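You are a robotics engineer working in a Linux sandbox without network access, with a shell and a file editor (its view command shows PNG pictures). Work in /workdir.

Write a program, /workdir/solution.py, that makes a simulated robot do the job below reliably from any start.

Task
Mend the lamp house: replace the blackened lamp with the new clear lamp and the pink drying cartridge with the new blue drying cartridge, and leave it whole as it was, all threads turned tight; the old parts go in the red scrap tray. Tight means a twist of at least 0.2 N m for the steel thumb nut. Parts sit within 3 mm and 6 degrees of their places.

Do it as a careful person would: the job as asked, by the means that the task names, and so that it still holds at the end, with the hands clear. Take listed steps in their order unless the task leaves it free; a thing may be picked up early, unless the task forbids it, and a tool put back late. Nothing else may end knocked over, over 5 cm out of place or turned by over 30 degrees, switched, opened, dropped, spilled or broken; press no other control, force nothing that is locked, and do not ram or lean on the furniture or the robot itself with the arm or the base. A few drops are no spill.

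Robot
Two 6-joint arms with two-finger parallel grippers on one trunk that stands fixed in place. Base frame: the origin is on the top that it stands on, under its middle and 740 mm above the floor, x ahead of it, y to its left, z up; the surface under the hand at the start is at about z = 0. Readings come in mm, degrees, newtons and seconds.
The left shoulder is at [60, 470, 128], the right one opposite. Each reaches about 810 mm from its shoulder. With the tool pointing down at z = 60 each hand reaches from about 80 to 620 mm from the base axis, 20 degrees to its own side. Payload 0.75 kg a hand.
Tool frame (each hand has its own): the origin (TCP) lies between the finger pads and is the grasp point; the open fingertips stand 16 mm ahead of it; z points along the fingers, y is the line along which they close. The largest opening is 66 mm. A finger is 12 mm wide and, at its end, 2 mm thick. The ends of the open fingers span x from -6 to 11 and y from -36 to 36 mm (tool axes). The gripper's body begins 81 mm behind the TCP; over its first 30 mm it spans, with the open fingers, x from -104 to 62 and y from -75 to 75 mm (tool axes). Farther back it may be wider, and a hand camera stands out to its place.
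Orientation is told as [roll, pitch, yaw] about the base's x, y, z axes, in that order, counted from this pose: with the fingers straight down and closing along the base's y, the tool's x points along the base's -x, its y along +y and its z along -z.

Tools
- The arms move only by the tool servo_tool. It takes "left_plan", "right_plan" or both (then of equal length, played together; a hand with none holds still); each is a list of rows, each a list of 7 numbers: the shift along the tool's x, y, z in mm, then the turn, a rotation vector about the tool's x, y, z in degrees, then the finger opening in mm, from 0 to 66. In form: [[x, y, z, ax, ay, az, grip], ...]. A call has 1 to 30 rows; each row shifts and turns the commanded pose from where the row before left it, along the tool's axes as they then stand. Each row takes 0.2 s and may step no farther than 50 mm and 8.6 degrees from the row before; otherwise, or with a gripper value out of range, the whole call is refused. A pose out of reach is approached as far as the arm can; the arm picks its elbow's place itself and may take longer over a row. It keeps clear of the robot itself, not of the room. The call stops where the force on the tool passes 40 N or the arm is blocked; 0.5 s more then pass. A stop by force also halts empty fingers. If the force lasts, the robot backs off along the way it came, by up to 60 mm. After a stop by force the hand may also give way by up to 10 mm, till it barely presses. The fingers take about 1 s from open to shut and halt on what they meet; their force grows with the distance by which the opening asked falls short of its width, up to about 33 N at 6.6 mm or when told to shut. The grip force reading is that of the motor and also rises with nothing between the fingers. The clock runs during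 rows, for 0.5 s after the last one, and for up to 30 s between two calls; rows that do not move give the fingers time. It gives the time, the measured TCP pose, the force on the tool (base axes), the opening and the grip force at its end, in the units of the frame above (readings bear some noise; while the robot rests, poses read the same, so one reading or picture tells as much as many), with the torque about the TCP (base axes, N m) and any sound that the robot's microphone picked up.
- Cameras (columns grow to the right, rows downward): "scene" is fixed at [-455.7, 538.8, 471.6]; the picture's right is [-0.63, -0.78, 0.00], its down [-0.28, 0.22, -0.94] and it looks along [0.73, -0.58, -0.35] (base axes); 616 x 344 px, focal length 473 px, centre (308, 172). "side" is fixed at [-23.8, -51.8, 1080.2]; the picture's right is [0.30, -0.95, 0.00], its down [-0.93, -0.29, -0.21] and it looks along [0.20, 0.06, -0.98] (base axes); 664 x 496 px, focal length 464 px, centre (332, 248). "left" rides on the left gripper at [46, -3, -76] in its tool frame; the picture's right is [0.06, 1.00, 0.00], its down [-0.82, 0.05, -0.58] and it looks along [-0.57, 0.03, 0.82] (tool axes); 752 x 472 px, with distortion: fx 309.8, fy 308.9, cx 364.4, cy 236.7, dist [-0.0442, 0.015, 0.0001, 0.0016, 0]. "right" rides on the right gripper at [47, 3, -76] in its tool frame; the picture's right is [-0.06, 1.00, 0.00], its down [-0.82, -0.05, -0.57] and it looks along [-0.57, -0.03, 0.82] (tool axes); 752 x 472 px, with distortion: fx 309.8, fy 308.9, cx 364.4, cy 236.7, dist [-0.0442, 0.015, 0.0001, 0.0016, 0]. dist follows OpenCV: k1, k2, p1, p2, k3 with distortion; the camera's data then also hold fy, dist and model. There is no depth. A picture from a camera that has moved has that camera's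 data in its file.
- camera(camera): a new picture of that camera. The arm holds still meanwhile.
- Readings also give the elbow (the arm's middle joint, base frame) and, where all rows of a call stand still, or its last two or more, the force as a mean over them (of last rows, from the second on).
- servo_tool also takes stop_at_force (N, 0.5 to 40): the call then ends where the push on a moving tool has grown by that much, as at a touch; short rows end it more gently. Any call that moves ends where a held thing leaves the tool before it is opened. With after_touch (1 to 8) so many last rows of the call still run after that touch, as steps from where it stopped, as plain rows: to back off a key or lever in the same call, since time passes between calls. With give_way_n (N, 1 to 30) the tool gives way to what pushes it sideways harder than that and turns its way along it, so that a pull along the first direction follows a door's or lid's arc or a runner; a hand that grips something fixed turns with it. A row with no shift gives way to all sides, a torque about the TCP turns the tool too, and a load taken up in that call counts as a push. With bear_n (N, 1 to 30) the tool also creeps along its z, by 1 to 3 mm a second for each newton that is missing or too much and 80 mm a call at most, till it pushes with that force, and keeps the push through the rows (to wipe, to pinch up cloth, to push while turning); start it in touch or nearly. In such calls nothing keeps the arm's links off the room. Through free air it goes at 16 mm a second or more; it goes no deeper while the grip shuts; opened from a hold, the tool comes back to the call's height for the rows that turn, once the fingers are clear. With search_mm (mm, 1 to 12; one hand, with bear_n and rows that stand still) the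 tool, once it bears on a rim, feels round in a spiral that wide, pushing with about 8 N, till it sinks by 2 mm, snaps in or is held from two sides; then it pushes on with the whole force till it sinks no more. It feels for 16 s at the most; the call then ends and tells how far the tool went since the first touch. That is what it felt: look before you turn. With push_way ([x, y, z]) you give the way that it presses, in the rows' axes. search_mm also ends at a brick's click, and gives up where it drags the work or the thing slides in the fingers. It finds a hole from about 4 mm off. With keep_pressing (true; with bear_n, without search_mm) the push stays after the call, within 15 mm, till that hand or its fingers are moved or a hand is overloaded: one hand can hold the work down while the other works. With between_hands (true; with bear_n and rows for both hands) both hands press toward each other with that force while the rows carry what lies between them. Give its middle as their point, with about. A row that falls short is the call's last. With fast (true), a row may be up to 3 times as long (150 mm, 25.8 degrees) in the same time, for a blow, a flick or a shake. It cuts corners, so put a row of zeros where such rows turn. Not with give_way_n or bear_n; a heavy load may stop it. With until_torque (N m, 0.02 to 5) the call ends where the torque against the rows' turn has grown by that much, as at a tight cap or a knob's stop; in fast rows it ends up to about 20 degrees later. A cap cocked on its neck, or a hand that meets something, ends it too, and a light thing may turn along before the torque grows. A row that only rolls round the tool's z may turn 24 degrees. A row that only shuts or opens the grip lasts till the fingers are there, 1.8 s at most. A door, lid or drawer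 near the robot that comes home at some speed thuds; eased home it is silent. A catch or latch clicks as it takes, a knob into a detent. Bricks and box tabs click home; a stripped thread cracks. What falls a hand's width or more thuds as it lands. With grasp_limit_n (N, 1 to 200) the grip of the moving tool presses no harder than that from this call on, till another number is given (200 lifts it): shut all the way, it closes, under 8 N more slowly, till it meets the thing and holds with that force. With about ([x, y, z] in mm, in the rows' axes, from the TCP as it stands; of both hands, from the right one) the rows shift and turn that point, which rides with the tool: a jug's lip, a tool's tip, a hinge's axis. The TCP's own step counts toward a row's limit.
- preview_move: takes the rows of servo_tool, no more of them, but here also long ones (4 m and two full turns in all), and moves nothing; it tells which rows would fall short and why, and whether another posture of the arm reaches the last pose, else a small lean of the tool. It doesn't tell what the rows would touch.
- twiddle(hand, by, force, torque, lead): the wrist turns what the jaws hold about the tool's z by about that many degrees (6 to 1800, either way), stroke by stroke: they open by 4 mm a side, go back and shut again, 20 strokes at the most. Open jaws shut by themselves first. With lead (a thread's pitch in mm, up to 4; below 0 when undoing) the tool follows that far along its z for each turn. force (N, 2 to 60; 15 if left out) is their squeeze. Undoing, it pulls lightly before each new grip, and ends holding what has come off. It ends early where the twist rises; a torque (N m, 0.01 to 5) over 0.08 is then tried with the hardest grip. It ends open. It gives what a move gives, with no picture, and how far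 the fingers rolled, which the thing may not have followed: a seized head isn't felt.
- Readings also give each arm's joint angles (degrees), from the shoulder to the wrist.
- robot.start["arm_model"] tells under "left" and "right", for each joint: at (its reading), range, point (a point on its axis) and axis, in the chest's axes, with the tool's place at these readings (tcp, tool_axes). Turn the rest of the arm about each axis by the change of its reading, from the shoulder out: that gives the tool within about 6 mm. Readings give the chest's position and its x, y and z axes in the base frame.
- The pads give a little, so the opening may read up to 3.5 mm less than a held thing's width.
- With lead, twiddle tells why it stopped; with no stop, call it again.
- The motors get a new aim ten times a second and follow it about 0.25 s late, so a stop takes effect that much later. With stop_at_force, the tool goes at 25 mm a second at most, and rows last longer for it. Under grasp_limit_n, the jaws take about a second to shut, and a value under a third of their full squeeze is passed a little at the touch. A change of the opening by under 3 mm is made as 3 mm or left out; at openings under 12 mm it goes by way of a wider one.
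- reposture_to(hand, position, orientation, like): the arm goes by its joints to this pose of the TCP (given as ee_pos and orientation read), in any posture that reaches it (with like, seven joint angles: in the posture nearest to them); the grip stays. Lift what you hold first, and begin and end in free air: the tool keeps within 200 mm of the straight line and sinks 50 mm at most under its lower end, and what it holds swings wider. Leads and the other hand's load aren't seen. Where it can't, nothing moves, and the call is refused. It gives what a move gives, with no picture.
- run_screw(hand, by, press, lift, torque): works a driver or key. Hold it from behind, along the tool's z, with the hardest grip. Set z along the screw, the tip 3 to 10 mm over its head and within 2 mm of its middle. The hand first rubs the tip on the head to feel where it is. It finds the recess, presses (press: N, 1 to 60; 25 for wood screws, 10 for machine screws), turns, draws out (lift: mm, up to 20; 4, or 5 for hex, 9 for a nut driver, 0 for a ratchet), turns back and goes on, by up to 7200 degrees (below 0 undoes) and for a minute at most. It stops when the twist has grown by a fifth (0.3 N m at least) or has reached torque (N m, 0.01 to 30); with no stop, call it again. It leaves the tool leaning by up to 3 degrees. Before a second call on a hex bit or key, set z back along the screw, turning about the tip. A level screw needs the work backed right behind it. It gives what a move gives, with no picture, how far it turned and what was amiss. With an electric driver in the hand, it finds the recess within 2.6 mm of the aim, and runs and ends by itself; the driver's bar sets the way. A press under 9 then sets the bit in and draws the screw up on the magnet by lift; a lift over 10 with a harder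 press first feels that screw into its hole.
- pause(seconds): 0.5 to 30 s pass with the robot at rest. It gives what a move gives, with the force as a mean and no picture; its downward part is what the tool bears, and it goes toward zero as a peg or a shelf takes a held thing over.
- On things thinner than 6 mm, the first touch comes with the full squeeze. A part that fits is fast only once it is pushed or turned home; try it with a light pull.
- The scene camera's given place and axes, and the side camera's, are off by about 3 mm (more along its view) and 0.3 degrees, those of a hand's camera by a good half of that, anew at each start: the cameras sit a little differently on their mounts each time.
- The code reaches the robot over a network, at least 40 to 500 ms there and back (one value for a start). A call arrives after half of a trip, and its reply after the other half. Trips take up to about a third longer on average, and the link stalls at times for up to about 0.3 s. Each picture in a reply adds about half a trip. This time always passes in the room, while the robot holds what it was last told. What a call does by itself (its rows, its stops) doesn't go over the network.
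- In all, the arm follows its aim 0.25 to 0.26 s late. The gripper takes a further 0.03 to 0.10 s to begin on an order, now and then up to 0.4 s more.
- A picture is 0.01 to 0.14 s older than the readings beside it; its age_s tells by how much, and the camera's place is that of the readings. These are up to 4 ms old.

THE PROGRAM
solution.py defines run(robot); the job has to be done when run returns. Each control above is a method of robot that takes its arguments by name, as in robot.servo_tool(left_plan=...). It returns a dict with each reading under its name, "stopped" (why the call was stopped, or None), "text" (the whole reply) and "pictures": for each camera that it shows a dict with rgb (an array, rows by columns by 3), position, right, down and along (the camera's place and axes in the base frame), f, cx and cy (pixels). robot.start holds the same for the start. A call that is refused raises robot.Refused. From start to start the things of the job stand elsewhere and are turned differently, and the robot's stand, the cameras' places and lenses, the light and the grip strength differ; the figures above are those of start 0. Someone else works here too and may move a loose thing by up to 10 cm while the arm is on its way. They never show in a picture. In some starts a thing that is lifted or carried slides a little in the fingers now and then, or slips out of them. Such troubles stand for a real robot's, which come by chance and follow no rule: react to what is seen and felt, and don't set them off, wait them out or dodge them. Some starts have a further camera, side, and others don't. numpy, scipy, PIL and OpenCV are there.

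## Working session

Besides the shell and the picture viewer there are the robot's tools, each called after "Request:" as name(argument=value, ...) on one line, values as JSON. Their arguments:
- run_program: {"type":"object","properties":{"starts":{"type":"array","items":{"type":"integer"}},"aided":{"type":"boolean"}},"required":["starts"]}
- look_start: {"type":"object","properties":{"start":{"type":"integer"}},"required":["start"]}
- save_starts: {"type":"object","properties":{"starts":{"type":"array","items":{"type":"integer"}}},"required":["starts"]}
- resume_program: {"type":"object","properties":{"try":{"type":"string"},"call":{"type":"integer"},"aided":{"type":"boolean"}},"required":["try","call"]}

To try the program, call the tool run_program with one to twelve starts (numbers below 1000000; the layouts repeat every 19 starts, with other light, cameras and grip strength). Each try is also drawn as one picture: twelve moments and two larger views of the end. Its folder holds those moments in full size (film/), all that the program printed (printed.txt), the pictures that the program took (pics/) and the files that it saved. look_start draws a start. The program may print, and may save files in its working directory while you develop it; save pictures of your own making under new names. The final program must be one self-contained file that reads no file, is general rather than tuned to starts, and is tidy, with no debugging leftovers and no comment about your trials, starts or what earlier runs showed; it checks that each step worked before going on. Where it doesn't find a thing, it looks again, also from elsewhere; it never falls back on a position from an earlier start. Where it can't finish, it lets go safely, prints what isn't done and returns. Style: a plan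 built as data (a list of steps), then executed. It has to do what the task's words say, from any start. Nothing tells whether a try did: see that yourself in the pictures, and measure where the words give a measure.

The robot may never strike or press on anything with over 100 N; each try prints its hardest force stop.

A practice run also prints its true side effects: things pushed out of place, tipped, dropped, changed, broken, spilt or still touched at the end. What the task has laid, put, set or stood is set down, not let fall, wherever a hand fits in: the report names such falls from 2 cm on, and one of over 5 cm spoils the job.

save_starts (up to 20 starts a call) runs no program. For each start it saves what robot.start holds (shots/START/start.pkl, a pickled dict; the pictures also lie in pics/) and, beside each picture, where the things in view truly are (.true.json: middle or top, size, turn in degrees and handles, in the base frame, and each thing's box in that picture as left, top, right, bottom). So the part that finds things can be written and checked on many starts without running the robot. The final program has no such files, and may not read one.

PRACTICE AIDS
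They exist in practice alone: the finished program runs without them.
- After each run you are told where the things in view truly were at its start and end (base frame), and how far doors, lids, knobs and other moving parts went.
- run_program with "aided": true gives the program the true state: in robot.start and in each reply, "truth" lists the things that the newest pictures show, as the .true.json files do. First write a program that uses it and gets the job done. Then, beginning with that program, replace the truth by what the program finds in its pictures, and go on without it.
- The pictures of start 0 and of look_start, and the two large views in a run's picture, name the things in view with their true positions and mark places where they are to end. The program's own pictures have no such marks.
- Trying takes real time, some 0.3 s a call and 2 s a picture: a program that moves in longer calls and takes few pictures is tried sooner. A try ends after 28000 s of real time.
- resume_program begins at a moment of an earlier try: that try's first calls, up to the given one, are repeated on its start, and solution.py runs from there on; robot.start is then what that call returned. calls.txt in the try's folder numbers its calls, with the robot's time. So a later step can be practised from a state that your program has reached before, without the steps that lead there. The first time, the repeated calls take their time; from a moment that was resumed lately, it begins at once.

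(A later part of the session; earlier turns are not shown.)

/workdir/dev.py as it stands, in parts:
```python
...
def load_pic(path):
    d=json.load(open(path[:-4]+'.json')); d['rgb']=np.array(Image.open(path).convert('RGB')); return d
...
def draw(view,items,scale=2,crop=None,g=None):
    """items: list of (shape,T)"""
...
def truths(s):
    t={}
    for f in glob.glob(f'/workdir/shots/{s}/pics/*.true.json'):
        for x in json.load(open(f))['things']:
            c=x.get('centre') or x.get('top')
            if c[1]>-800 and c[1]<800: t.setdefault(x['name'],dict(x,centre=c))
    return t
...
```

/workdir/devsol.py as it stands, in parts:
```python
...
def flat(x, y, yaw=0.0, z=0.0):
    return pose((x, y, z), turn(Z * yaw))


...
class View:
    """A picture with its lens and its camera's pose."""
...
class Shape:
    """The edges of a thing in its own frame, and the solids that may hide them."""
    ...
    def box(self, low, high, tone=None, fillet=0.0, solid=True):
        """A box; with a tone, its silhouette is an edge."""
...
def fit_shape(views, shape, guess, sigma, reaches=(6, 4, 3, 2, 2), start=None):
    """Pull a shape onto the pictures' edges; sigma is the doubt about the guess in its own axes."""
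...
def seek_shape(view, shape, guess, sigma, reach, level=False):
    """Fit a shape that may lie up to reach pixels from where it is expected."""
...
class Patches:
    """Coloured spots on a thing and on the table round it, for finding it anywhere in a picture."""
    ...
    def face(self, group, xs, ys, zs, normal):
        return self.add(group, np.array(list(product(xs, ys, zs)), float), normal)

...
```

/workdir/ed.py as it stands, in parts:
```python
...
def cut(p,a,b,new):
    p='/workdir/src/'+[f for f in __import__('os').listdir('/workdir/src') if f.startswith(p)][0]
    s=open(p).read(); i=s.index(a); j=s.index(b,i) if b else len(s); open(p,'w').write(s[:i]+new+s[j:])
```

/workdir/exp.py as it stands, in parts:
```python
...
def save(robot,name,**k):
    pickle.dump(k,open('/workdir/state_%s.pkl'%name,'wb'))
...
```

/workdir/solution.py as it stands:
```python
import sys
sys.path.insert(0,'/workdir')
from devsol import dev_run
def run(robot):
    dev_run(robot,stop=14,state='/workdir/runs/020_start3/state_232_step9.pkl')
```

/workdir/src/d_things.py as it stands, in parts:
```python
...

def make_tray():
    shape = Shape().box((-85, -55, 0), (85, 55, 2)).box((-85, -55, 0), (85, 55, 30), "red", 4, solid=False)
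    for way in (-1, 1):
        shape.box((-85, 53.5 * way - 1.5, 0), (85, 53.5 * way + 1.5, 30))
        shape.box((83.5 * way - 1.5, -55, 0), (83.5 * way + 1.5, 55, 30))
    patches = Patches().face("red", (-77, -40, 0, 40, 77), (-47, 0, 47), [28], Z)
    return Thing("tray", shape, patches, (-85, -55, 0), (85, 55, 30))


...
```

```bash
cd /workdir && cat src/e_room.py; cat build.py devlog.py lg.sh ed.py
```

```text
# ------------------------------------------------------------------ the room: where things are, and the ways between them

class Site:
    """A pose for a part: on a thing that then carries it (host) or on the table, with the lift that clears it."""

    def __init__(self, T, host=None, lift=45.0, cost=0.0, floor=0.0):
        self.T, self.host, self.lift, self.cost, self.floor = T, host, lift, cost, floor


class Hop:
    """One carry of a part: the arm, the grasp, and the tool's poses at the start and at the site."""

    def __init__(self, arm, grasp, start, site, end, last):
        self.arm, self.grasp, self.start, self.site, self.end, self.last = arm, grasp, start, site, end, last


class Room:
    BACK_OFF = 65.0

    def __init__(self, arms):
        self.arms, self.fixed, self.taken, self.troubles = arms, robot_bodies(), [], []
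        self.leaflet, self.tray, self.house, self.holder = make_leaflet(), make_tray(), make_house(), make_holder()
        self.hood, self.nuts = make_hood(), [make_nut("thumb nut") for _ in STUDS]
        self.old_lamp, self.new_lamp = make_lamp("blackened lamp", False), make_lamp("clear lamp", True)
        self.old_cartridge = make_cartridge("pink cartridge", "pink", "red")
        self.new_cartridge = make_cartridge("blue cartridge", "blue", "blue")
        self.things = [self.leaflet, self.tray, self.house, self.holder, self.new_cartridge, self.new_lamp,
                       self.hood, *self.nuts, self.old_lamp, self.old_cartridge]
        for thing, seat in zip(self.things[6:], (HOOD_SEAT, *NUT_SEATS, LAMP_SEAT, CARTRIDGE_SEAT)):
            thing.put(seat, self.house)

    def carried_by(self, host):
        return [thing for thing in self.things if thing.host is host]

    def whole(self, thing):
        """The shape of a thing together with what sits on it."""
        return sum((part.shape.moved(part.local[:3, 3]) for part in self.carried_by(thing)), thing.shape)

    def bodies(self, without=(), held=False):
        return self.fixed + [(thing.shape, thing.T) for thing in self.things if thing.known and thing not in without
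                             and thing.host not in without and (held or not isinstance(thing.host, Arm))]

    def distance(self, points, without=()):
        return np.min([shape.distance(carry(inv(T), points)) for shape, T in self.bodies(without)], 0)

    # ---- seeing

    def prepare(self, views, thing):
        """Tell the views what may stand in front of a thing."""
        for view in views:
            links = [body for arm in self.arms if np.linalg.norm(arm.T[:3, 3] - view.eye) > 150 for body in arm.bodies()]
            view.blockers = self.bodies([thing], True) + links

    def patches(self, thing):
        return bare_house() if thing is self.house and self.hood.host is not thing else thing.patches

    def search(self, thing, views, near=None, within=np.inf):
        """Look for a thing anywhere on the table, or near a place, by its colours."""
        def allowed(xy):
            ok = (np.abs(xy - (150, 0)) < (620, 560)).all(1)
            if thing is not self.leaflet:
                ok &= self.distance(np.c_[xy, np.full(len(xy), 12.0)], [thing]) > thing.high[1] * 0.8 - 6
            for wrong in thing.not_at:
                ok &= np.linalg.norm(xy - wrong, axis=1) > 15
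            return ok if near is None else ok & (np.linalg.norm(xy - near[:2], axis=1) < within)

        self.prepare(views, thing)
        found = [patches.search(views, thing.cell, thing.yaws, allowed) for patches in self.patches(thing)]
        way = int(np.argmax([evidence + 0.15 * i for i, (_, evidence) in enumerate(found)]))
        place, evidence = found[way]
        log("search", thing.name, way, place, evidence)
        if evidence < 0.42:
            return False
        if thing.known and thing.yaws[-1] < 180 and abs(wrap(place[2] - thing.resting()[1][2])) > 90:
            place[2] += 180
        in_tray = thing is not self.tray and self.in_tray(place)
        thing.floor = TRAY_FLOOR * in_tray
        thing.put(flat(*place, thing.floor) @ thing.rests[way])
        if not isinstance(thing, Part):
            sigma = (8, 6, 3, 0.05, 2, 3) if thing is self.leaflet else (8, 8, 0.1, 0.05, 0.05, 4)
            fit = fit_shape(views, self.whole(thing), thing.T, sigma)
            thing.put(fit.T if fit.share > 0.45 else thing.T)
        return True

    def in_tray(self, place):
        return self.tray.known and bool((np.abs(carry(inv(self.tray.T), np.r_[place[:2], 0])[:2]) < (82, 52)).all())

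    def evidence(self, thing, views):
        """How strongly each of the views bears out that a thing is still in its place."""
        self.prepare(views, thing)
        way, place = thing.resting()
        places = place + np.array([(x, y, 0) for x, y in product((-4, 0, 4), repeat=2)])
        return np.array([self.patches(thing)[way].evidence(view, places, True).max() for view in views])

    def refit(self, thing, view, reach=14, doubt=(5, 5, 2, 0.7, 0.7, 4)):
        """Measure a free thing's pose by its edges in a hand's picture."""
        self.prepare([view], thing)
        way, place = thing.resting()
        rest = thing.rests[way]
        guess = flat(*place, thing.floor) @ rest
        sigma = np.abs(np.reshape(doubt, (2, 3)) @ rest[:3, :3]).ravel()
        fit = seek_shape(view, self.whole(thing), guess, sigma, reach, level=True)
        log("refit", thing.name, fit, guess)
        if fit.share < 0.45 or fit.count < 14:
            return False
        thing.put(fit.T)
        return True

    # ---- moving clear of things

    def clearance(self, arm, poses, width, load=None, without=()):
        """For each pose of the tool: the posture, the degrees to the joints' limits, and the free space round the arm."""
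        q, elbow, wrist, room = arm.reach(poses)
        spheres = hand_spheres(width)
        fingers = spheres[:, 3] < 10
        if load is not None:
            spheres = np.vstack([spheres, np.c_[carry(load.local, load.hull), np.zeros(len(load.hull))]])
            fingers = np.r_[fingers, np.ones(len(spheres) - len(fingers), bool)]
        ok = room > -4
        T, t = np.reshape(poses, (-1, 4, 4))[ok], np.linspace(0.15, 1, 6)[:, None]
        points = np.concatenate([spheres[:, :3] @ T[:, :3, :3].transpose(0, 2, 1) + T[:, None, :3, 3],
                                 wrist[ok, None] + t * (elbow - wrist)[ok, None]], 1)
        radii, fingers = np.r_[spheres[:, 3], np.full(6, 55.0)], np.r_[fingers, np.zeros(6, bool)]
        low = points[..., 2] - radii
        free = np.full(len(q), -99.0)
        free[ok] = np.minimum(self.distance(points, without) - radii, np.where(fingers & (low > -0.5), low + 10, low)).min(1)
        return q, room, free

    def route(self, arm, goal):
        """Postures that lead the arm and its load to a pose, clear of all that is known."""
        load = next(iter(self.carried_by(arm)), None)
        width = max(arm.width, arm.grip)

        def steps(a, b):
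            far, angle = gap(arm.kin.forward(np.r_[a[:5], 0]), arm.kin.forward(np.r_[b[:5], 0]))
            n = int(max(1.15 * far / 28, (1.1 * angle + abs(a[5] - b[5])) / 7.5, np.abs(a - b)[:5].max() / 7)) + 1
            return list(np.linspace(a, b, n + 1)[1:])

        def free(postures):
            _, room, space = self.clearance(arm, [arm.kin.forward(q) for q in postures], width, load)
            return np.where(room > -3, space, -99)

        def clear(a, b):
            path = steps(a, b)
            tool = np.array([arm.kin.forward(q)[:3, 3] for q in path])
            need = np.minimum(*(np.minimum(space - 1 + margin / 96 * np.linalg.norm(tool - T[:3, 3], axis=1), margin)
                                for space, T in zip(ends, (arm.T, goal))))
            return (free(path) > need).all()

        def straightened(corners):
            if len(corners) < 2:
                return []
            onward = next(i for i in range(len(corners) - 1, 0, -1) if i == 1 or clear(corners[0], corners[i]))
            return steps(corners[0], corners[onward]) + straightened(corners[onward:])

        start, end, tucked = arm.posture, arm.kin.angles(goal), arm.kin.angles(arm.home)
        ends, random = np.maximum(free([start, end]), -5), np.random.default_rng(len(self.troubles))
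        trees = [[start]], [[end]]
        for tried in range(900):
            margin = (24, 12, 4)[tried // 300]
            own, other = trees[tried % 2], trees[1 - tried % 2]
            branch = own[int(len(own) * random.uniform() ** 2) * (tried > 40)]
            if tried % 300:
                aim = np.r_[branch[-1][0], tucked[1:5], branch[-1][5]] if tried > 40 and tried % 4 < 2 else other[0][0]
                q = branch[-1] + random.uniform(0, 0.6) * (aim - branch[-1]) * random.integers(0, 2, 6).clip(tried % 3 > 0)
                via = arm.kin.angles(shifted(arm.kin.forward(q), random.normal((0, 0, 90), 45, 3) * min(0.25 + tried / 80, random.uniform(0.2, 1.6))))
                if free([via])[0] < 0.6 * margin or not clear(branch[-1], via):
                    continue
                own.append(branch := branch + [via])
            for partner in other[:1] + sorted(other[1:], key=lambda chain: np.abs(chain[-1] - branch[-1]).sum())[:2]:
                if clear(branch[-1], partner[-1]):
                    corners = branch + partner[::-1]
                    return straightened(corners[::-1] if tried % 2 else corners)
        raise Hitch(f"no free way for the {arm.side} arm")

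    def vantages(self, arm, target, distance):
        """Free poses from which the hand's camera has a place in view, and their postures."""
        outward = heading(target - arm.kin.shoulder)
        tilts = [np.zeros(3)] + [turn(Z * (outward + way)) @ Y * -tilt for way, tilt in
                                 ((0, 25), (0, 45), (60, 35), (-60, 35), (100, 30), (-100, 30), (180, 15))]
        poses = np.array([pose(target, turn(tilt) @ turn(Z * (outward + yaw)) @ DOWN) @ pose((8, 0, -distance))
                          for tilt in tilts for yaw in range(-135, 136, 45)])
        q, room, free = self.clearance(arm, poses, 66)
        good = (room > 6) & (free > 28)
        return poses[good], q[good]

    # ---- where parts can be set down, and how they get there

    def table_sites(self, part, costs, count):
        """The best free sites on the table, which surely extends between the things that stand on it."""
        feet = [(x, y) for x in (-120, 140) for y in (-470, 470)]
        outline = np.vstack([feet] + [carry(thing.T, thing.corners)[:, :2] for thing in self.things
                                      if thing.known and thing.host is None])
        sides = ConvexHull(outline).equations
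        spots = np.array([(x, y, 0.0) for x in range(-300, 640, 30) for y in range(-360, 361, 30)])
        spots = spots[[not self.in_tray(p) and all(np.linalg.norm(p - t) > 45 for t in self.taken) for p in spots]]
        rests = [flat(0, 0, yaw) @ part.rests[not part.stands] for yaw in range(0, 360, 30 if part not in self.nuts else 360)]
        points = spots[:, None, None] + np.array([carry(rest, part.hull) for rest in rests])
        inside = -(points[..., :2] @ sides[:, :2].T + sides[:, 2]).max((2, 3))
        space = self.distance(points, [part]).min(2)
        total = costs(spots)[:, None] + np.clip((55 - space) / 15, 0, 3) + np.clip((60 - inside) / 40, 0, 2)
        total[(space < 20) | (inside < 0)] = np.inf
        return [Site(shifted(rests[k], spots[i]), cost=total[i, k]) for i in np.argsort(total.min(1))[:count]
                for k in np.flatnonzero(np.isfinite(total[i]))]

    def tray_sites(self, part):
        sites = []
        for x, y, yaw in product((-48, -24, 0, 24, 48), (-18, 0, 18), range(0, 360, 30)):
            T = self.tray.T @ flat(x, y, yaw, TRAY_FLOOR) @ part.rests[1]
            axis = carry(T, np.outer(np.linspace(0, 1, 5), Z * part.high[2]))
            if self.distance(axis + Z * 14, [part]).min() > part.high[0] + 6:
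                sites.append(Site(T, lift=50, cost=(48 - abs(x)) / 40, floor=TRAY_FLOOR))
        return sites

    def house_site(self, part, seat):
        return Site(self.house.T @ seat, self.house, 36.0 if part in self.nuts else 88.0)

    def access(self, arm, part, grasp, sites):
        """For each site, the cost of holding the part there in this grasp, and the tool's pose."""
        numbers, tools = zip(*[(i, site.T @ SPUN[spin] @ grasp.T) for i, site in enumerate(sites)
                               for spin in (part.SPINS if site.T[2, 2] > 0.7 else (0,))])
        numbers, tools = np.array(numbers), np.array(tools)
        lifts = np.array([site.lift for site in sites])[numbers, None] * Z
        shifts = [0 * lifts, lifts, -self.BACK_OFF * tools[:, :3, 2], 0.4 * lifts, -0.4 * self.BACK_OFF * tools[:, :3, 2]]
        cost, posture = np.where(tools[:, 2, 2] < -0.25, grasp.cost, np.inf), np.zeros((len(tools), 6))
        for k, shift in enumerate(shifts):
            alive = np.flatnonzero(np.isfinite(cost))
            if len(alive):
                poses = tools[alive]
                poses[:, :3, 3] += shift[alive]
                q, room, free = self.clearance(arm, poses, grasp.opening, without=[part])
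                posture[alive] = q if k == 0 else posture[alive]
                tight = np.clip(1 - room / 20, 0, 1) ** 2 + 2 * np.clip(1 - free / 14, 0, 1) ** 2
                cost[alive] += np.where((room > 0) & (free > 0) & (np.abs(q - posture[alive]).max(1) < 60), tight, np.inf)
        cost += np.abs(posture[:, 5]) / 400 + np.abs(posture[:, 3]) / 100
        best = [np.flatnonzero(numbers == i)[np.argmin(cost[numbers == i])] for i in range(len(sites))]
        return cost[best], tools[best]

    def plan(self, part, goals, arms, house_arm, held=None):
        """The first hop of the best way to a goal: at once, or through one or two regrasps on the table."""
        def costs(spots):
            return sum(np.linalg.norm(spots[:, :2] - p[:2], axis=1) for p in (part.middle, goals[0].T[:3, 3])) / 250

        @lru_cache(maxsize=None)
        def layer(name):
            if name == "start":
                return [self.house_site(part, part.local) if part.host is self.house else Site(part.T)]
            if name == "goal":
                return goals
            return self.table_sites(part, costs, 30)

        @lru_cache(maxsize=None)
        def table(option, name):
            (arm, grasp), sites = option, layer(name)
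            barred = not sites or (sites[0].host and (grasp.cost >= Grasp.AWKWARD or part.stands and (arm is not house_arm or grasp.T[2, 2] > -0.99)))
            if barred:
                return np.full(max(len(sites), 1), np.inf), None
            cost, tools = self.access(arm, part, grasp, sites)
            return cost + np.array([site.cost for site in sites]) / 2 + 2 * self.troubles.count((part, *option)), tools

        def after(names):
            """For each site of the first layer, the cost of going on from there through the others."""
            if len(names) == 1:
                return 0.0
            onward = {option: (table(option, names[1])[0] + after(names[1:])).min() for option in options}
            return np.min([table(o, names[0])[0] + 5 + onward[o] for o in options if np.isfinite(onward[o])]
                          or [np.inf], 0)

        options = [(arm, grasp) for arm, grasp in product(arms, part.grasps) if grasp.cost < Grasp.AWKWARD]
        firsts = {held: 0.0} if held else {o: table(o, "start")[0][0] for o in product(arms, part.grasps)}
        firsts = {o: firsts[o] for rank, o in enumerate(sorted(firsts, key=firsts.get))
                  if np.isfinite(firsts[o]) and (o in options or rank < 6)}
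        ways = [("goal",)] + ([("table", "goal"), ("table", "table", "goal")] if isinstance(part, Part) else [])
        best, least = None, np.inf
        for names in ways:
            if least > 5 * len(names) + 3 and firsts:
                onward = after(names)
                for option, first in firsts.items():
                    cost, tools = table(option, names[0])
                    i = int(np.argmin(cost + onward))
                    if first + (cost + onward)[i] < least:
                        least = first + (cost + onward)[i]
                        start = None if held else table(option, "start")[1][0]
                        best = Hop(*option, start, layer(names[0])[i], tools[i], len(names) == 1)
        log("plan", part.name, best, least)
        return best
import glob,sys,re
src=''.join(open(f).read() for f in sorted(glob.glob('/workdir/src/*.py')))
open('/workdir/devsol.py','w').write(src+open('/workdir/devlog.py').read())
if len(sys.argv)>1 and sys.argv[1]=='final':
    open('/workdir/solution.py','w').write(''.join(l for l in src.splitlines(True) if not l.lstrip().startswith('log(')))
elif len(sys.argv)>1:
    open('/workdir/solution.py','w').write("import sys\nsys.path.insert(0,'/workdir')\nfrom devsol import dev_run\ndef run(robot):\n    dev_run(robot,%s)\n"%sys.argv[1])

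# ---- dev only
import pickle, os, time, re
np.set_printoptions(suppress=True, linewidth=200, precision=1)
LOG = dict(file=None, robot=None, job=None, step=0)
def fmt(x):
    if isinstance(x, Fit): return 'fit %.2f/%d' % (x.share, x.count)
    if isinstance(x, Hop): return '%s g%d->%s last=%s' % (x.arm.side, round(np.degrees(np.arccos(-x.grasp.T[2, 2]))), (x.site.T[:3, 3].round(), 'S' if x.site.T[2, 2] > .7 else 'L'), x.last)
    if isinstance(x, Arm):
        extra = [l for l in x.text.split('\n') if not l.startswith(('left_', 'right_', 'chest', 'time_s')) and 'joints allow' not in l]
        m = re.search(x.side + r'_ft_torque: (.*)', x.text)
        return 'p%s w%.1f F%s M%s %s' % (x.T[:3, 3], x.width, x.force, m and m.group(1), ' '.join(extra)[:300])
    if isinstance(x, (float, np.floating)): return '%.2f' % x
    return str(x)
MID = {'blackened lamp': 28, 'clear lamp': 28, 'pink cartridge': 24, 'blue cartridge': 24, 'thumb nut': 8.5, 'hood': 45}
def true_of(name, T):
    r = LOG['robot']
    if not r or not r.truth or name not in MID: return ''
    c = carry(T, Z * MID[name]); ts = [t for t in r.truth if all(w in t['name'] for w in name.split())]
    if not ts: return ' T:unseen'
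    t = min(ts, key=lambda t: np.linalg.norm(c - (t.get('centre') or t.get('top'))))
    return ' T:err%s tilt %.1f/%s' % (c - (t.get('centre') or t.get('top')), angle_between(T[:3, 2], Z), t.get('tilt', 0))
def log(tag, *a):
    a = list(a)
    if len(a) > 1 and isinstance(a[-2], Fit) and isinstance(a[-1], np.ndarray):
        D = inv(a[-1]) @ a[-2].T; a[-1] = '%s %s @%s' % (D[:3, 3], turn_of(D[:3, :3]), a[-2].T[:3, 3]) + true_of(a[-3], a[-2].T)
    r = LOG['robot']
    line = '%s %s %s' % ('[%d|%s]' % (r.n, r.pic) if r else '', tag, ' '.join(fmt(x) for x in a))
    if LOG['file']: LOG['file'].write(line + '\n'); LOG['file'].flush()
    elif LOG.get('echo'): print(line)
    if tag == 'mark' and LOG['job']: snapshot(a[0])
def snapshot(name):
    pickle.dump((LOG['robot'].n, LOG['step'], LOG['job']), open('state_%d_%s.pkl' % (LOG['robot'].n, name), 'wb'))
class Spy:
    def __init__(s, robot, n=0, blind=False):
        s.r, s.n, s.pic, s.truth, s.Refused = robot, n, '', None, robot.Refused
        s.start = dict(robot.start)
        if blind: s.start['pictures'] = {k: v for k, v in robot.start['pictures'].items() if k != 'side'}
    def __reduce__(s): return (current, ())
    def __getattr__(s, name):
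        def call(**k):
            out = getattr(s.r, name)(**k); s.n += 1
            if name == 'camera':
                s.truth = out.get('truth'); fs = sorted(f for f in os.listdir('pics') if f.endswith('png')) if os.path.isdir('pics') else ['']
                s.pic = max(fs, key=lambda f: int(f.split('_')[0] or 0)).split('_')[0]
            else:
                m = re.search(r'heard.*', out.get('text', ''))
                if m or out.get('stopped'): log('!', m and m.group(0), out.get('stopped'))
            return out
        return call
def current(): return LOG['robot']
def dev_run(robot, state=None, stop=99, blind=False, skip=()):
    LOG['file'] = open('log.txt', 'w'); spy = LOG['robot'] = Spy(robot, 0, blind); first = 0
    if state:
        spy.n, first, job = pickle.load(open(state, 'rb'))
        class R: start = pickle.load(open('/workdir/shots/0/start.pkl', 'rb'))
        new = Mender(R)
        for a, b in [(job, new), (job.eyes, new.eyes), (job.room, new.room), *zip(job.arms, new.arms), *zip(job.room.things, new.room.things)]:
            for k, v in b.__dict__.items():
                if k not in a.__dict__ or k in ('shape', 'grasps', 'patches', 'fixed', 'rests', 'width') and not isinstance(a, Arm): setattr(a, k, v)
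    else: job = Mender(spy)
    LOG['job'] = job; t0 = time.time()
    for k, (name, *step) in enumerate(job.steps()):
        if first <= k < stop and k not in skip:
            LOG['step'] = k; log('STEP', k, name, 'cpu %d wall %d' % (time.process_time(), time.time() - t0)); snapshot('step%d' % k)
            if not job.attempt(name, *step): print('FAILED', k, name); break
    LOG['step'] = stop; snapshot('end'); print('calls', spy.n, 'wall', round(time.time() - t0), 'cpu', round(time.process_time()))
def dev_load(robot, state):
    LOG['file'] = open('log.txt', 'w'); spy = LOG['robot'] = Spy(robot, 0, False); LOG['echo'] = True
    spy.n, first, job = pickle.load(open(state, 'rb')); LOG['job'] = job
    return job
def show(tag, arm, *names):
    c = LOG['robot'].camera(camera=arm.side)
    print(tag, fmt(arm), 'q', arm.q.round(2).tolist(), [(t['centre'], t.get('tilt', 0)) for n in names for t in c['truth'] if n in t['name']])
# lg.sh [run] : log without the routine house refits
d=${1:-$(ls -d runs/* | tail -1)}; grep -v "refit lamp house fit 0.[6-9]" $d/log.txt | sed 's/ M\[[^]]*\]//; s/array//; s/  */ /g' | cut -c1-${2:-190}
def sub(p,a,b,n=1):
    p='/workdir/src/'+[f for f in __import__('os').listdir('/workdir/src') if f.startswith(p)][0]
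    s=open(p).read(); assert a in s,(p,a); open(p,'w').write(s.replace(a,b) if n==0 else s.replace(a,b,n))
def cut(p,a,b,new):
    p='/workdir/src/'+[f for f in __import__('os').listdir('/workdir/src') if f.startswith(p)][0]
    s=open(p).read(); i=s.index(a); j=s.index(b,i) if b else len(s); open(p,'w').write(s[:i]+new+s[j:])
```

```bash
cd /workdir && bash lg.sh runs/032_start3 | tail -30; ls runs/032_start3/pics | tail
```

```text
[244|281] grip blackened lamp 26.50
[245|281] work 5 15.06 p[173.2 81.3 73. ] w26.5 F[ -0.8 5.4 -13.5] 
[246|281] work 9 14.67 p[172.3 80.9 73.4] w26.5 F[ 0.7 4.1 -15.8] 
[247|281] ! heard: pop None
[247|281] work 12 -13.95 p[173.5 88.7 101.7] w26.5 F[ 2.2 3. -4.1] heard: pop
[248|281] pulled 25.39 p[173.4 81.3 98.4] w26.5 F[ 3.4 7. -3.9] 
[250|289] in hand blackened lamp fit 0.75/156 [1.4 0.1 0.1] [-0. -2.4 -0. ] @[170.7 81.3 112.4] T:err[-0.1 -5. 0.3] tilt 3.8/5
[252|291] in hand blackened lamp fit 0.69/143 [ 0.1 -0. -0. ] [ 0. -0.4 0. ] @[ 27.4 -289.8 65.8] T:err[-3.5 -3.8 -0.7] tilt 89.0/90
[252|291] refit tray fit 0.00/0 [-12.9 -11.7 0. ] [0. 0. 0.] @[ 36.3 -255.7 0. ]
[252|291] search tray 0 [ 13.5 -328.4 55.6] 0.34
[255|294] plan blackened lamp right g55->(([ 24., -295., 18.]), 'L') last=True 3.37
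[257|296] in hand blackened lamp fit 0.67/140 [ 0.1 -0. 0. ] [ 0. -0.2 -0. ] @[ 26. -293.7 69.2] T:err[-3.8 -3.7 -1. ] tilt 90.3/91
[257|296] refit tray fit 0.00/0 [-13.1 -11.8 0. ] [0. 0. 0.] @[ 36.5 -255.9 0. ]
[257|296] search tray 0 [ -30.8 -206.6 171.8] 0.34
[260|299] plan blackened lamp right g55->(([ 24., -295., 18.]), 'L') last=True 5.37
[262|301] in hand blackened lamp fit 0.71/147 [-0.1 -0. 0. ] [-0. 0.3 -0. ] @[ 24. -294.9 69.1] T:err[-3.8 -3.9 -1.7] tilt 89.7/91
[262|301] refit tray fit 0.00/0 [-13.1 -11.8 0. ] [0. 0. 0.] @[ 36.5 -255.9 0. ]
[262|301] search tray 0 [ -30.8 -206.6 171.8] 0.35
[265|304] plan blackened lamp right g55->(([ 24., -295., 18.]), 'L') last=True 7.37
[267|306] in hand blackened lamp fit 0.71/148 [-0. -0. 0.] [ 0. 0. -0.] @[ 23.9 -295.3 69. ] T:err[-3.9 -4.3 -1.8] tilt 89.7/91
[267|306] refit tray fit 0.00/0 [-13.1 -11.8 0. ] [0. 0. 0.] @[ 36.5 -255.9 0. ]
[267|306] search tray 0 [ -30.8 -206.6 171.8] 0.34
[270|309] plan blackened lamp right g55->(([ 24., -295., 18.]), 'L') last=True 9.37
[272|311] in hand blackened lamp fit 0.71/147 [-0. 0. 0.] [-0. 0.1 -0. ] @[ 24.3 -295.7 68.7] T:err[-3.6 -3.7 -1.4] tilt 90.1/92
[272|311] refit tray fit 0.00/0 [-13.1 -11.8 0. ] [0. 0. 0.] @[ 36.5 -255.8 0. ]
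[272|311] search tray 0 [ -30.8 -206.6 171.8] 0.35
[275|314] plan blackened lamp right g55->(([ 24., -295., 18.]), 'L') last=True 11.37
[276|315] in hand blackened lamp fit 0.68/141 [-0. 0. 0.] [ 0. 0. -0.] @[ 24.2 -295.6 68.7] T:err[-3.7 -3.6 -1.3] tilt 90.0/92
[276|315] refit tray fit 0.00/0 [-13.1 -11.8 0. ] [0. 0. 0.] @[ 36.5 -255.8 0. ]
[276|315] search tray 0 [ -30.8 -206.6 171.8] 0.35
309_side.json
309_side.png
311_right.json
311_right.png
313_scene.json
313_scene.png
314_side.json
314_side.png
315_right.json
315_right.png
```

View /workdir/runs/032_start3/pics/315_right.png

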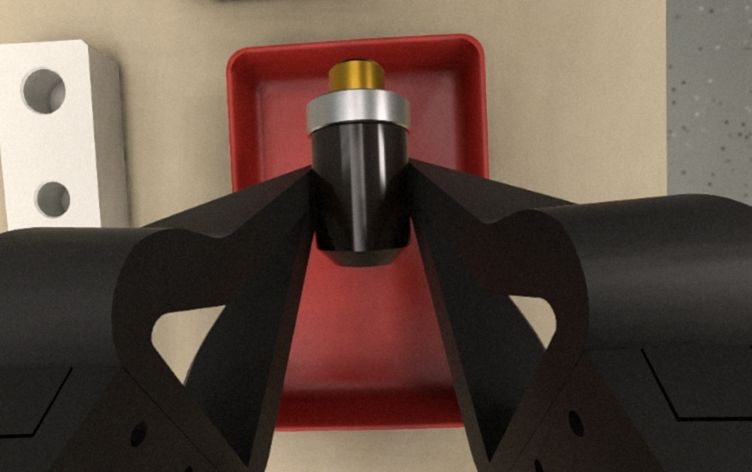

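View /workdir/runs/032_start3/pics/314_side.png

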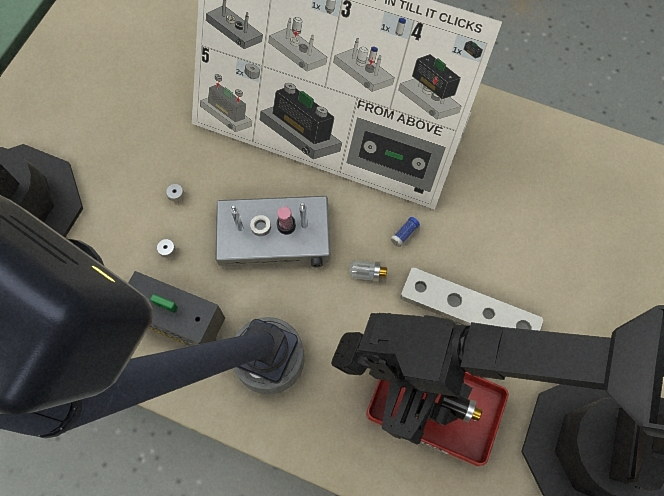

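```bash
cd /workdir && cat dev.py && cat mont.py && cat runs/032_start3/pics/315_right.json | head -c 900; ls runs/032_start3 runs/032_start3/pics | head -30
```

```text
import json,pickle,glob,sys,os
import numpy as np, cv2
from PIL import Image
def load_pic(path):
    d=json.load(open(path[:-4]+'.json')); d['rgb']=np.array(Image.open(path).convert('RGB')); return d
def source(parts=None):
    fs=sorted(glob.glob('/workdir/src/*.py'))
    if parts: fs=[f for f in fs if os.path.basename(f)[0] in parts]
    return fs
def load(g,parts=None):
    for f in source(parts): exec(compile(open(f).read(),f,'exec'),g)
def draw(view,items,scale=2,crop=None,g=None):
    """items: list of (shape,T)"""
    im=cv2.resize(view.rgb,None,fx=scale,fy=scale,interpolation=cv2.INTER_CUBIC)
    if view.hidden.any():
        cs,_=cv2.findContours(cv2.resize(view.hidden,None,fx=scale,fy=scale,interpolation=cv2.INTER_NEAREST),cv2.RETR_LIST,cv2.CHAIN_APPROX_SIMPLE)
        cv2.drawContours(im,cs,-1,(0,160,255),1)
    for k,(shape,T) in enumerate(items):
        _,at,n,t=shape.edges(view,T)
        for a in at:
            q=(a+0.5)*scale-0.5
            cv2.circle(im,(int(round(q[0])),int(round(q[1]))),1,[(255,0,0),(255,255,0),(0,255,255),(255,0,255)][k%4],-1)
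    im=Image.fromarray(im)
    return im.crop([int(c*scale) for c in crop]) if crop else im
from mont import mont
def bundle(g,make,p,obs,sig,reaches=(6,4,3,2,2),psig=None,verbose=True):
    """obs: list of dict(view,T,guess,group,arg). make(p,arg)->shape. Poses shared per group."""
    from scipy.spatial import cKDTree
    p=np.array(p,float); p0=p.copy(); n=len(p); psig=np.ones(n)*3 if psig is None else np.array(psig,float)
    groups=sorted({o['group'] for o in obs},key=str); gi={k:i for i,k in enumerate(groups)}
    Ts={o['group']:o['T'] for o in obs}; G={o['group']:o.get('guess',o['T']) for o in obs}
    for reach in reaches:
        N=np.zeros((n+6*len(groups),)*2); b=np.zeros(len(N)); allm=[]
        for o in obs:
            v=o['view'];T=Ts[o['group']]
            _,at,nr,tones=make(p,o.get('arg')).edges(v,T)
            off,st=g['nearest_edges'](v,at,nr,tones,reach); goal=at+nr*off[:,None]
            def res(pp,TT):
                _,a2,n2,t2=make(pp,o.get('arg')).edges(v,TT)
                _,i=cKDTree(np.c_[a2,n2*20,t2*50]).query(np.c_[at,nr*20,tones*50])
                return ((a2[i]-at)*n2[i]).sum(1)
            m=-off; J=[res(p+.02*e*min(1,psig@e),T)/(.02*min(1,psig@e)) for e in np.eye(n)]+[res(p,g['nudged'](T,.01*e))/.01 for e in np.eye(6)]
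            J=np.array(J).T; w=np.clip((st-4)/16,0,1)/(1+(m/(.4*reach))**2)**2*(np.abs(J*np.r_[np.minimum(psig,1),np.ones(6)]).max(1)<40)
            idx=np.r_[np.arange(n),n+6*gi[o['group']]+np.arange(6)]
            N[np.ix_(idx,idx)]+=J.T@(J*w[:,None]); b[idx]+=J.T@(w*m); allm.append(np.abs(m)<1)
        N[:n,:n]+=np.diag(1/psig**2); b[:n]+=(p-p0)/psig**2
        for k in groups:
            D=g['inv'](G[k])@Ts[k]; d=np.r_[D[:3,3],g['turn_of'](D[:3,:3])]; i=n+6*gi[k]+np.arange(6)
            N[i,i]+=1/np.square(sig); b[i]+=d/np.square(sig)
        x=-np.linalg.solve(N,b); p+=x[:n]
        for k in groups: Ts[k]=g['nudged'](Ts[k],x[n+6*gi[k]:n+6*gi[k]+6])
        if verbose: print(reach,p.round(2),np.concatenate(allm).mean().round(2))
    print('sd',np.sqrt(np.diag(np.linalg.inv(N)))[:n].round(2))
    return p,Ts
def shot(s,cam): return load_pic(f'/workdir/shots/{s}/pics/000_{cam}.png')
def truths(s):
    t={}
    for f in glob.glob(f'/workdir/shots/{s}/pics/*.true.json'):
        for x in json.load(open(f))['things']:
            c=x.get('centre') or x.get('top')
            if c[1]>-800 and c[1]<800: t.setdefault(x['name'],dict(x,centre=c))
    return t
def wire(view,segs,im=None,scale=2,col=(255,0,0)):
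    if im is None: im=cv2.resize(view.rgb,None,fx=scale,fy=scale,interpolation=cv2.INTER_CUBIC)
    for a,b in segs:
        p=(view.project(np.linspace(a,b,8))+.5)*scale-.5
        cv2.polylines(im,[np.round(p).astype(np.int32)],False,col,1)
    return im
import sys
from PIL import Image, ImageDraw
def mont(files,out,cols=3,w=None,labels=None):
    ims=[Image.open(f).convert('RGB') if isinstance(f,str) else f for f in files]
    if w: ims=[i.resize((w,int(i.height*w/i.width)),Image.LANCZOS) for i in ims]
    W=max(i.width for i in ims);H=max(i.height for i in ims)
    rows=(len(ims)+cols-1)//cols
    M=Image.new('RGB',(W*cols,H*rows))
    d=ImageDraw.Draw(M)
    for k,i in enumerate(ims):
        M.paste(i,((k%cols)*W,(k//cols)*H))
        l=labels[k] if labels else (files[k][-28:] if isinstance(files[k],str) else str(k))
        d.text(((k%cols)*W+3,(k//cols)*H+3),l,fill=(255,255,0))
    M.save(out)
if __name__=='__main__':
    mont(sys.argv[4:],sys.argv[1],int(sys.argv[2]),int(sys.argv[3]) or None)
{"position": [16.9, -249.4, 159.4], "right": [-0.9975, 0.0622, 0.0327], "down": [0.0643, 0.9953, 0.0717], "along": [-0.0281, 0.0736, -0.9968], "f": 309.8, "cx": 364.4, "cy": 236.7, "fy": 308.9, "dist": [-0.0442, 0.015, 0.0001, 0.0016, 0], "model": "radial", "age_s": 0.077}runs/032_start3:
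calls.txt
film
film.png
log.txt
pics
printed.txt
solution.py
state_232_step9.pkl
state_277_end.pkl

runs/032_start3/pics:
270_left.json
270_left.png
271_scene.json
271_scene.png
272_side.json
272_side.png
276_right.json
276_right.png
278_right.json
278_right.png
281_right.json
281_right.png
289_right.json
289_right.png
291_right.json
291_right.png
293_scene.json
293_scene.png
```

```bash
cd /workdir && cat > t10.py <<'E'
from devsol import *
import dev, glob
def tray(p,arg=None):
    a,b,h,f=p
    s=Shape().box((-a,-b,0),(a,b,h),"red",f,solid=False)
    return s
obs=[]
for f in ['runs/032_start3/pics/315_right.png','runs/032_start3/pics/291_right.png']:
    v=View(dev.load_pic(f)); 
    tr=dev.truths(3)['red scrap tray']; print(tr)
    T=flat(tr['centre'][0],tr['centre'][1],tr['turn'] if 'turn' in tr else 0)
    for w in (0,90):
        fit=seek_shape(v,tray((85,55,30,1.5)),T@flat(0,0,w),(15,15,15,4,4,4),60); print(w,fit.share,fit.count,fit.T[:3,3])
        if fit.share>0.45: obs.append(dict(view=v,T=fit.T,group=f))
for fl in (0.5,1,1.5,2,3):
    for o in obs:
        fit=fit_shape([o['view']],tray((85,55,30,fl)),o['T'],(15,15,15,4,4,4)); print(fl,fit.share,fit.count,fit.T[:3,3])
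dev.draw(obs[0]['view'],[(tray((85,55,30,1.5)),obs[0]['T'])],scale=1).save('v/a.png')
E
python3 t10.py
```

```text
{'name': 'red scrap tray', 'centre': [30.0, -240.0, 15.0], 'size': [170.0, 110.0, 30.0], 'yaw': -90.0, 'tilt': 0, 'foot_top_z': [0.0, 30.0], 'box': [366, 344, 509, 467]}
0 0.41203703703703703 89 [  42.7 -267.2   -2.7]
90 0.5416666666666666 117 [  12.9 -237.3   -1.1]
{'name': 'red scrap tray', 'centre': [30.0, -240.0, 15.0], 'size': [170.0, 110.0, 30.0], 'yaw': -90.0, 'tilt': 0, 'foot_top_z': [0.0, 30.0], 'box': [366, 344, 509, 467]}
0 0.4351851851851852 94 [  42.9 -267.5   -2.7]
90 0.5601851851851852 121 [  13.  -237.7   -1.2]
0.5 0.5370370370370371 116 [  12.8 -237.3   -1.8]
0.5 0.5601851851851852 121 [  13.  -237.7   -1.9]
1 0.5416666666666666 117 [  12.8 -237.3   -1.5]
1 0.5555555555555556 120 [  13.  -237.7   -1.5]
1.5 0.5416666666666666 117 [  12.9 -237.3   -1.1]
1.5 0.5601851851851852 121 [  13.  -237.7   -1.2]
2 0.5377358490566038 114 [  12.9 -237.3   -0.8]
2 0.5613207547169812 119 [  13.  -237.7   -0.8]
3 0.5528846153846154 115 [  12.9 -237.3   -0.1]
3 0.5673076923076923 118 [  13.1 -237.7   -0.1]
```

View /workdir/v/a.png

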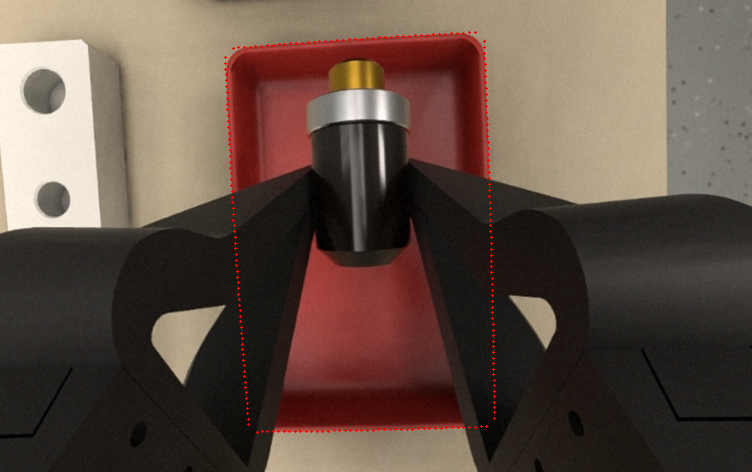

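```bash
cd /workdir && python3 - <<'E'
from ed import *
cut('d','def make_tray','    patches = Patches().face("red"','''def make_tray():
    shape = Shape().box((-84, -54, 0), (84, 54, 2)).box((-85, -55, 0), (85, 55, 30), "red", 1.5, solid=False)
    for way in (-1, 1):
        shape.box((-84, 53 * way - 1.5, 0), (84, 53 * way + 1.5, 29))
        shape.box((83 * way - 1.5, -54, 0), (83 * way + 1.5, 54, 29))
''')
E
python3 build.py "stop=14,state='/workdir/runs/020_start3/state_232_step9.pkl'"
```

```text
(no output)
```

Request:
resume_program(try="runs/020_start3", call=232, aided=true)

```text
start 3: the program ran to its end; ended at 708 s after 185 calls; force stops 10, the hardest at 44 N; side effects: none; picture: runs/033_start3/film.png
truly, at the start (base frame, mm): lamp house base middle [175.0, 71.0, 52.0], turned -64.0 degrees; lamp hood middle [180.0, 73.0, 75.0], turned -64.0 degrees; blue drying cartridge middle [257.0, -110.0, 10.0], turned 161.0 degrees; clear lamp middle [175.0, -81.0, 14.0], turned 24.0 degrees; steel thumb nut middle [159.0, 117.0, 104.0], turned -64.0 degrees; steel thumb nut middle [201.0, 30.0, 104.0], turned -64.0 degrees; lamp scrap top [30.0, -240.0, 4.0], turned -90.0 degrees; leaflet middle [404.0, 73.0, 133.0], turned -89.0 degrees; spares holder middle [180.0, -240.0, 10.0], turned -90.0 degrees; red scrap tray middle [30.0, -240.0, 15.0], turned -90.0 degrees
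truly, at the end (base frame, mm): lamp house base middle [174.0, 73.0, 52.0], turned -65.0 degrees; lamp hood middle [1.0, 150.0, 45.0], turned -90.0 degrees; blue drying cartridge middle [257.0, -110.0, 10.0], turned 161.0 degrees; clear lamp middle [172.0, 90.0, 59.0], turned -52.0 degrees; steel thumb nut middle [179.0, 244.0, 9.0], turned -75.0 degrees; steel thumb nut middle [91.0, 213.0, 9.0], turned -127.0 degrees; blackened lamp middle [34.0, -264.0, 18.0], turned 10.0 degrees; pink drying cartridge middle [188.0, 56.0, 54.0], turned -65.0 degrees; lamp scrap top [30.0, -240.0, 4.0], turned -90.0 degrees; leaflet middle [404.0, 73.0, 133.0], turned -89.0 degrees; spares holder middle [180.0, -240.0, 10.0], turned -90.0 degrees; red scrap tray middle [30.0, -240.0, 15.0], turned -90.0 degrees
fit the clear lamp: the clear lamp is not home
fit the clear lamp: the clear lamp is not home
fit the clear lamp: the clear lamp is not home
fit the clear lamp: the clear lamp is not home
fit the clear lamp: the clear lamp is not home
fit the clear lamp: the clear lamp is not home
FAILED 10 fit the clear lamp
calls 417 wall 272 cpu 15
```

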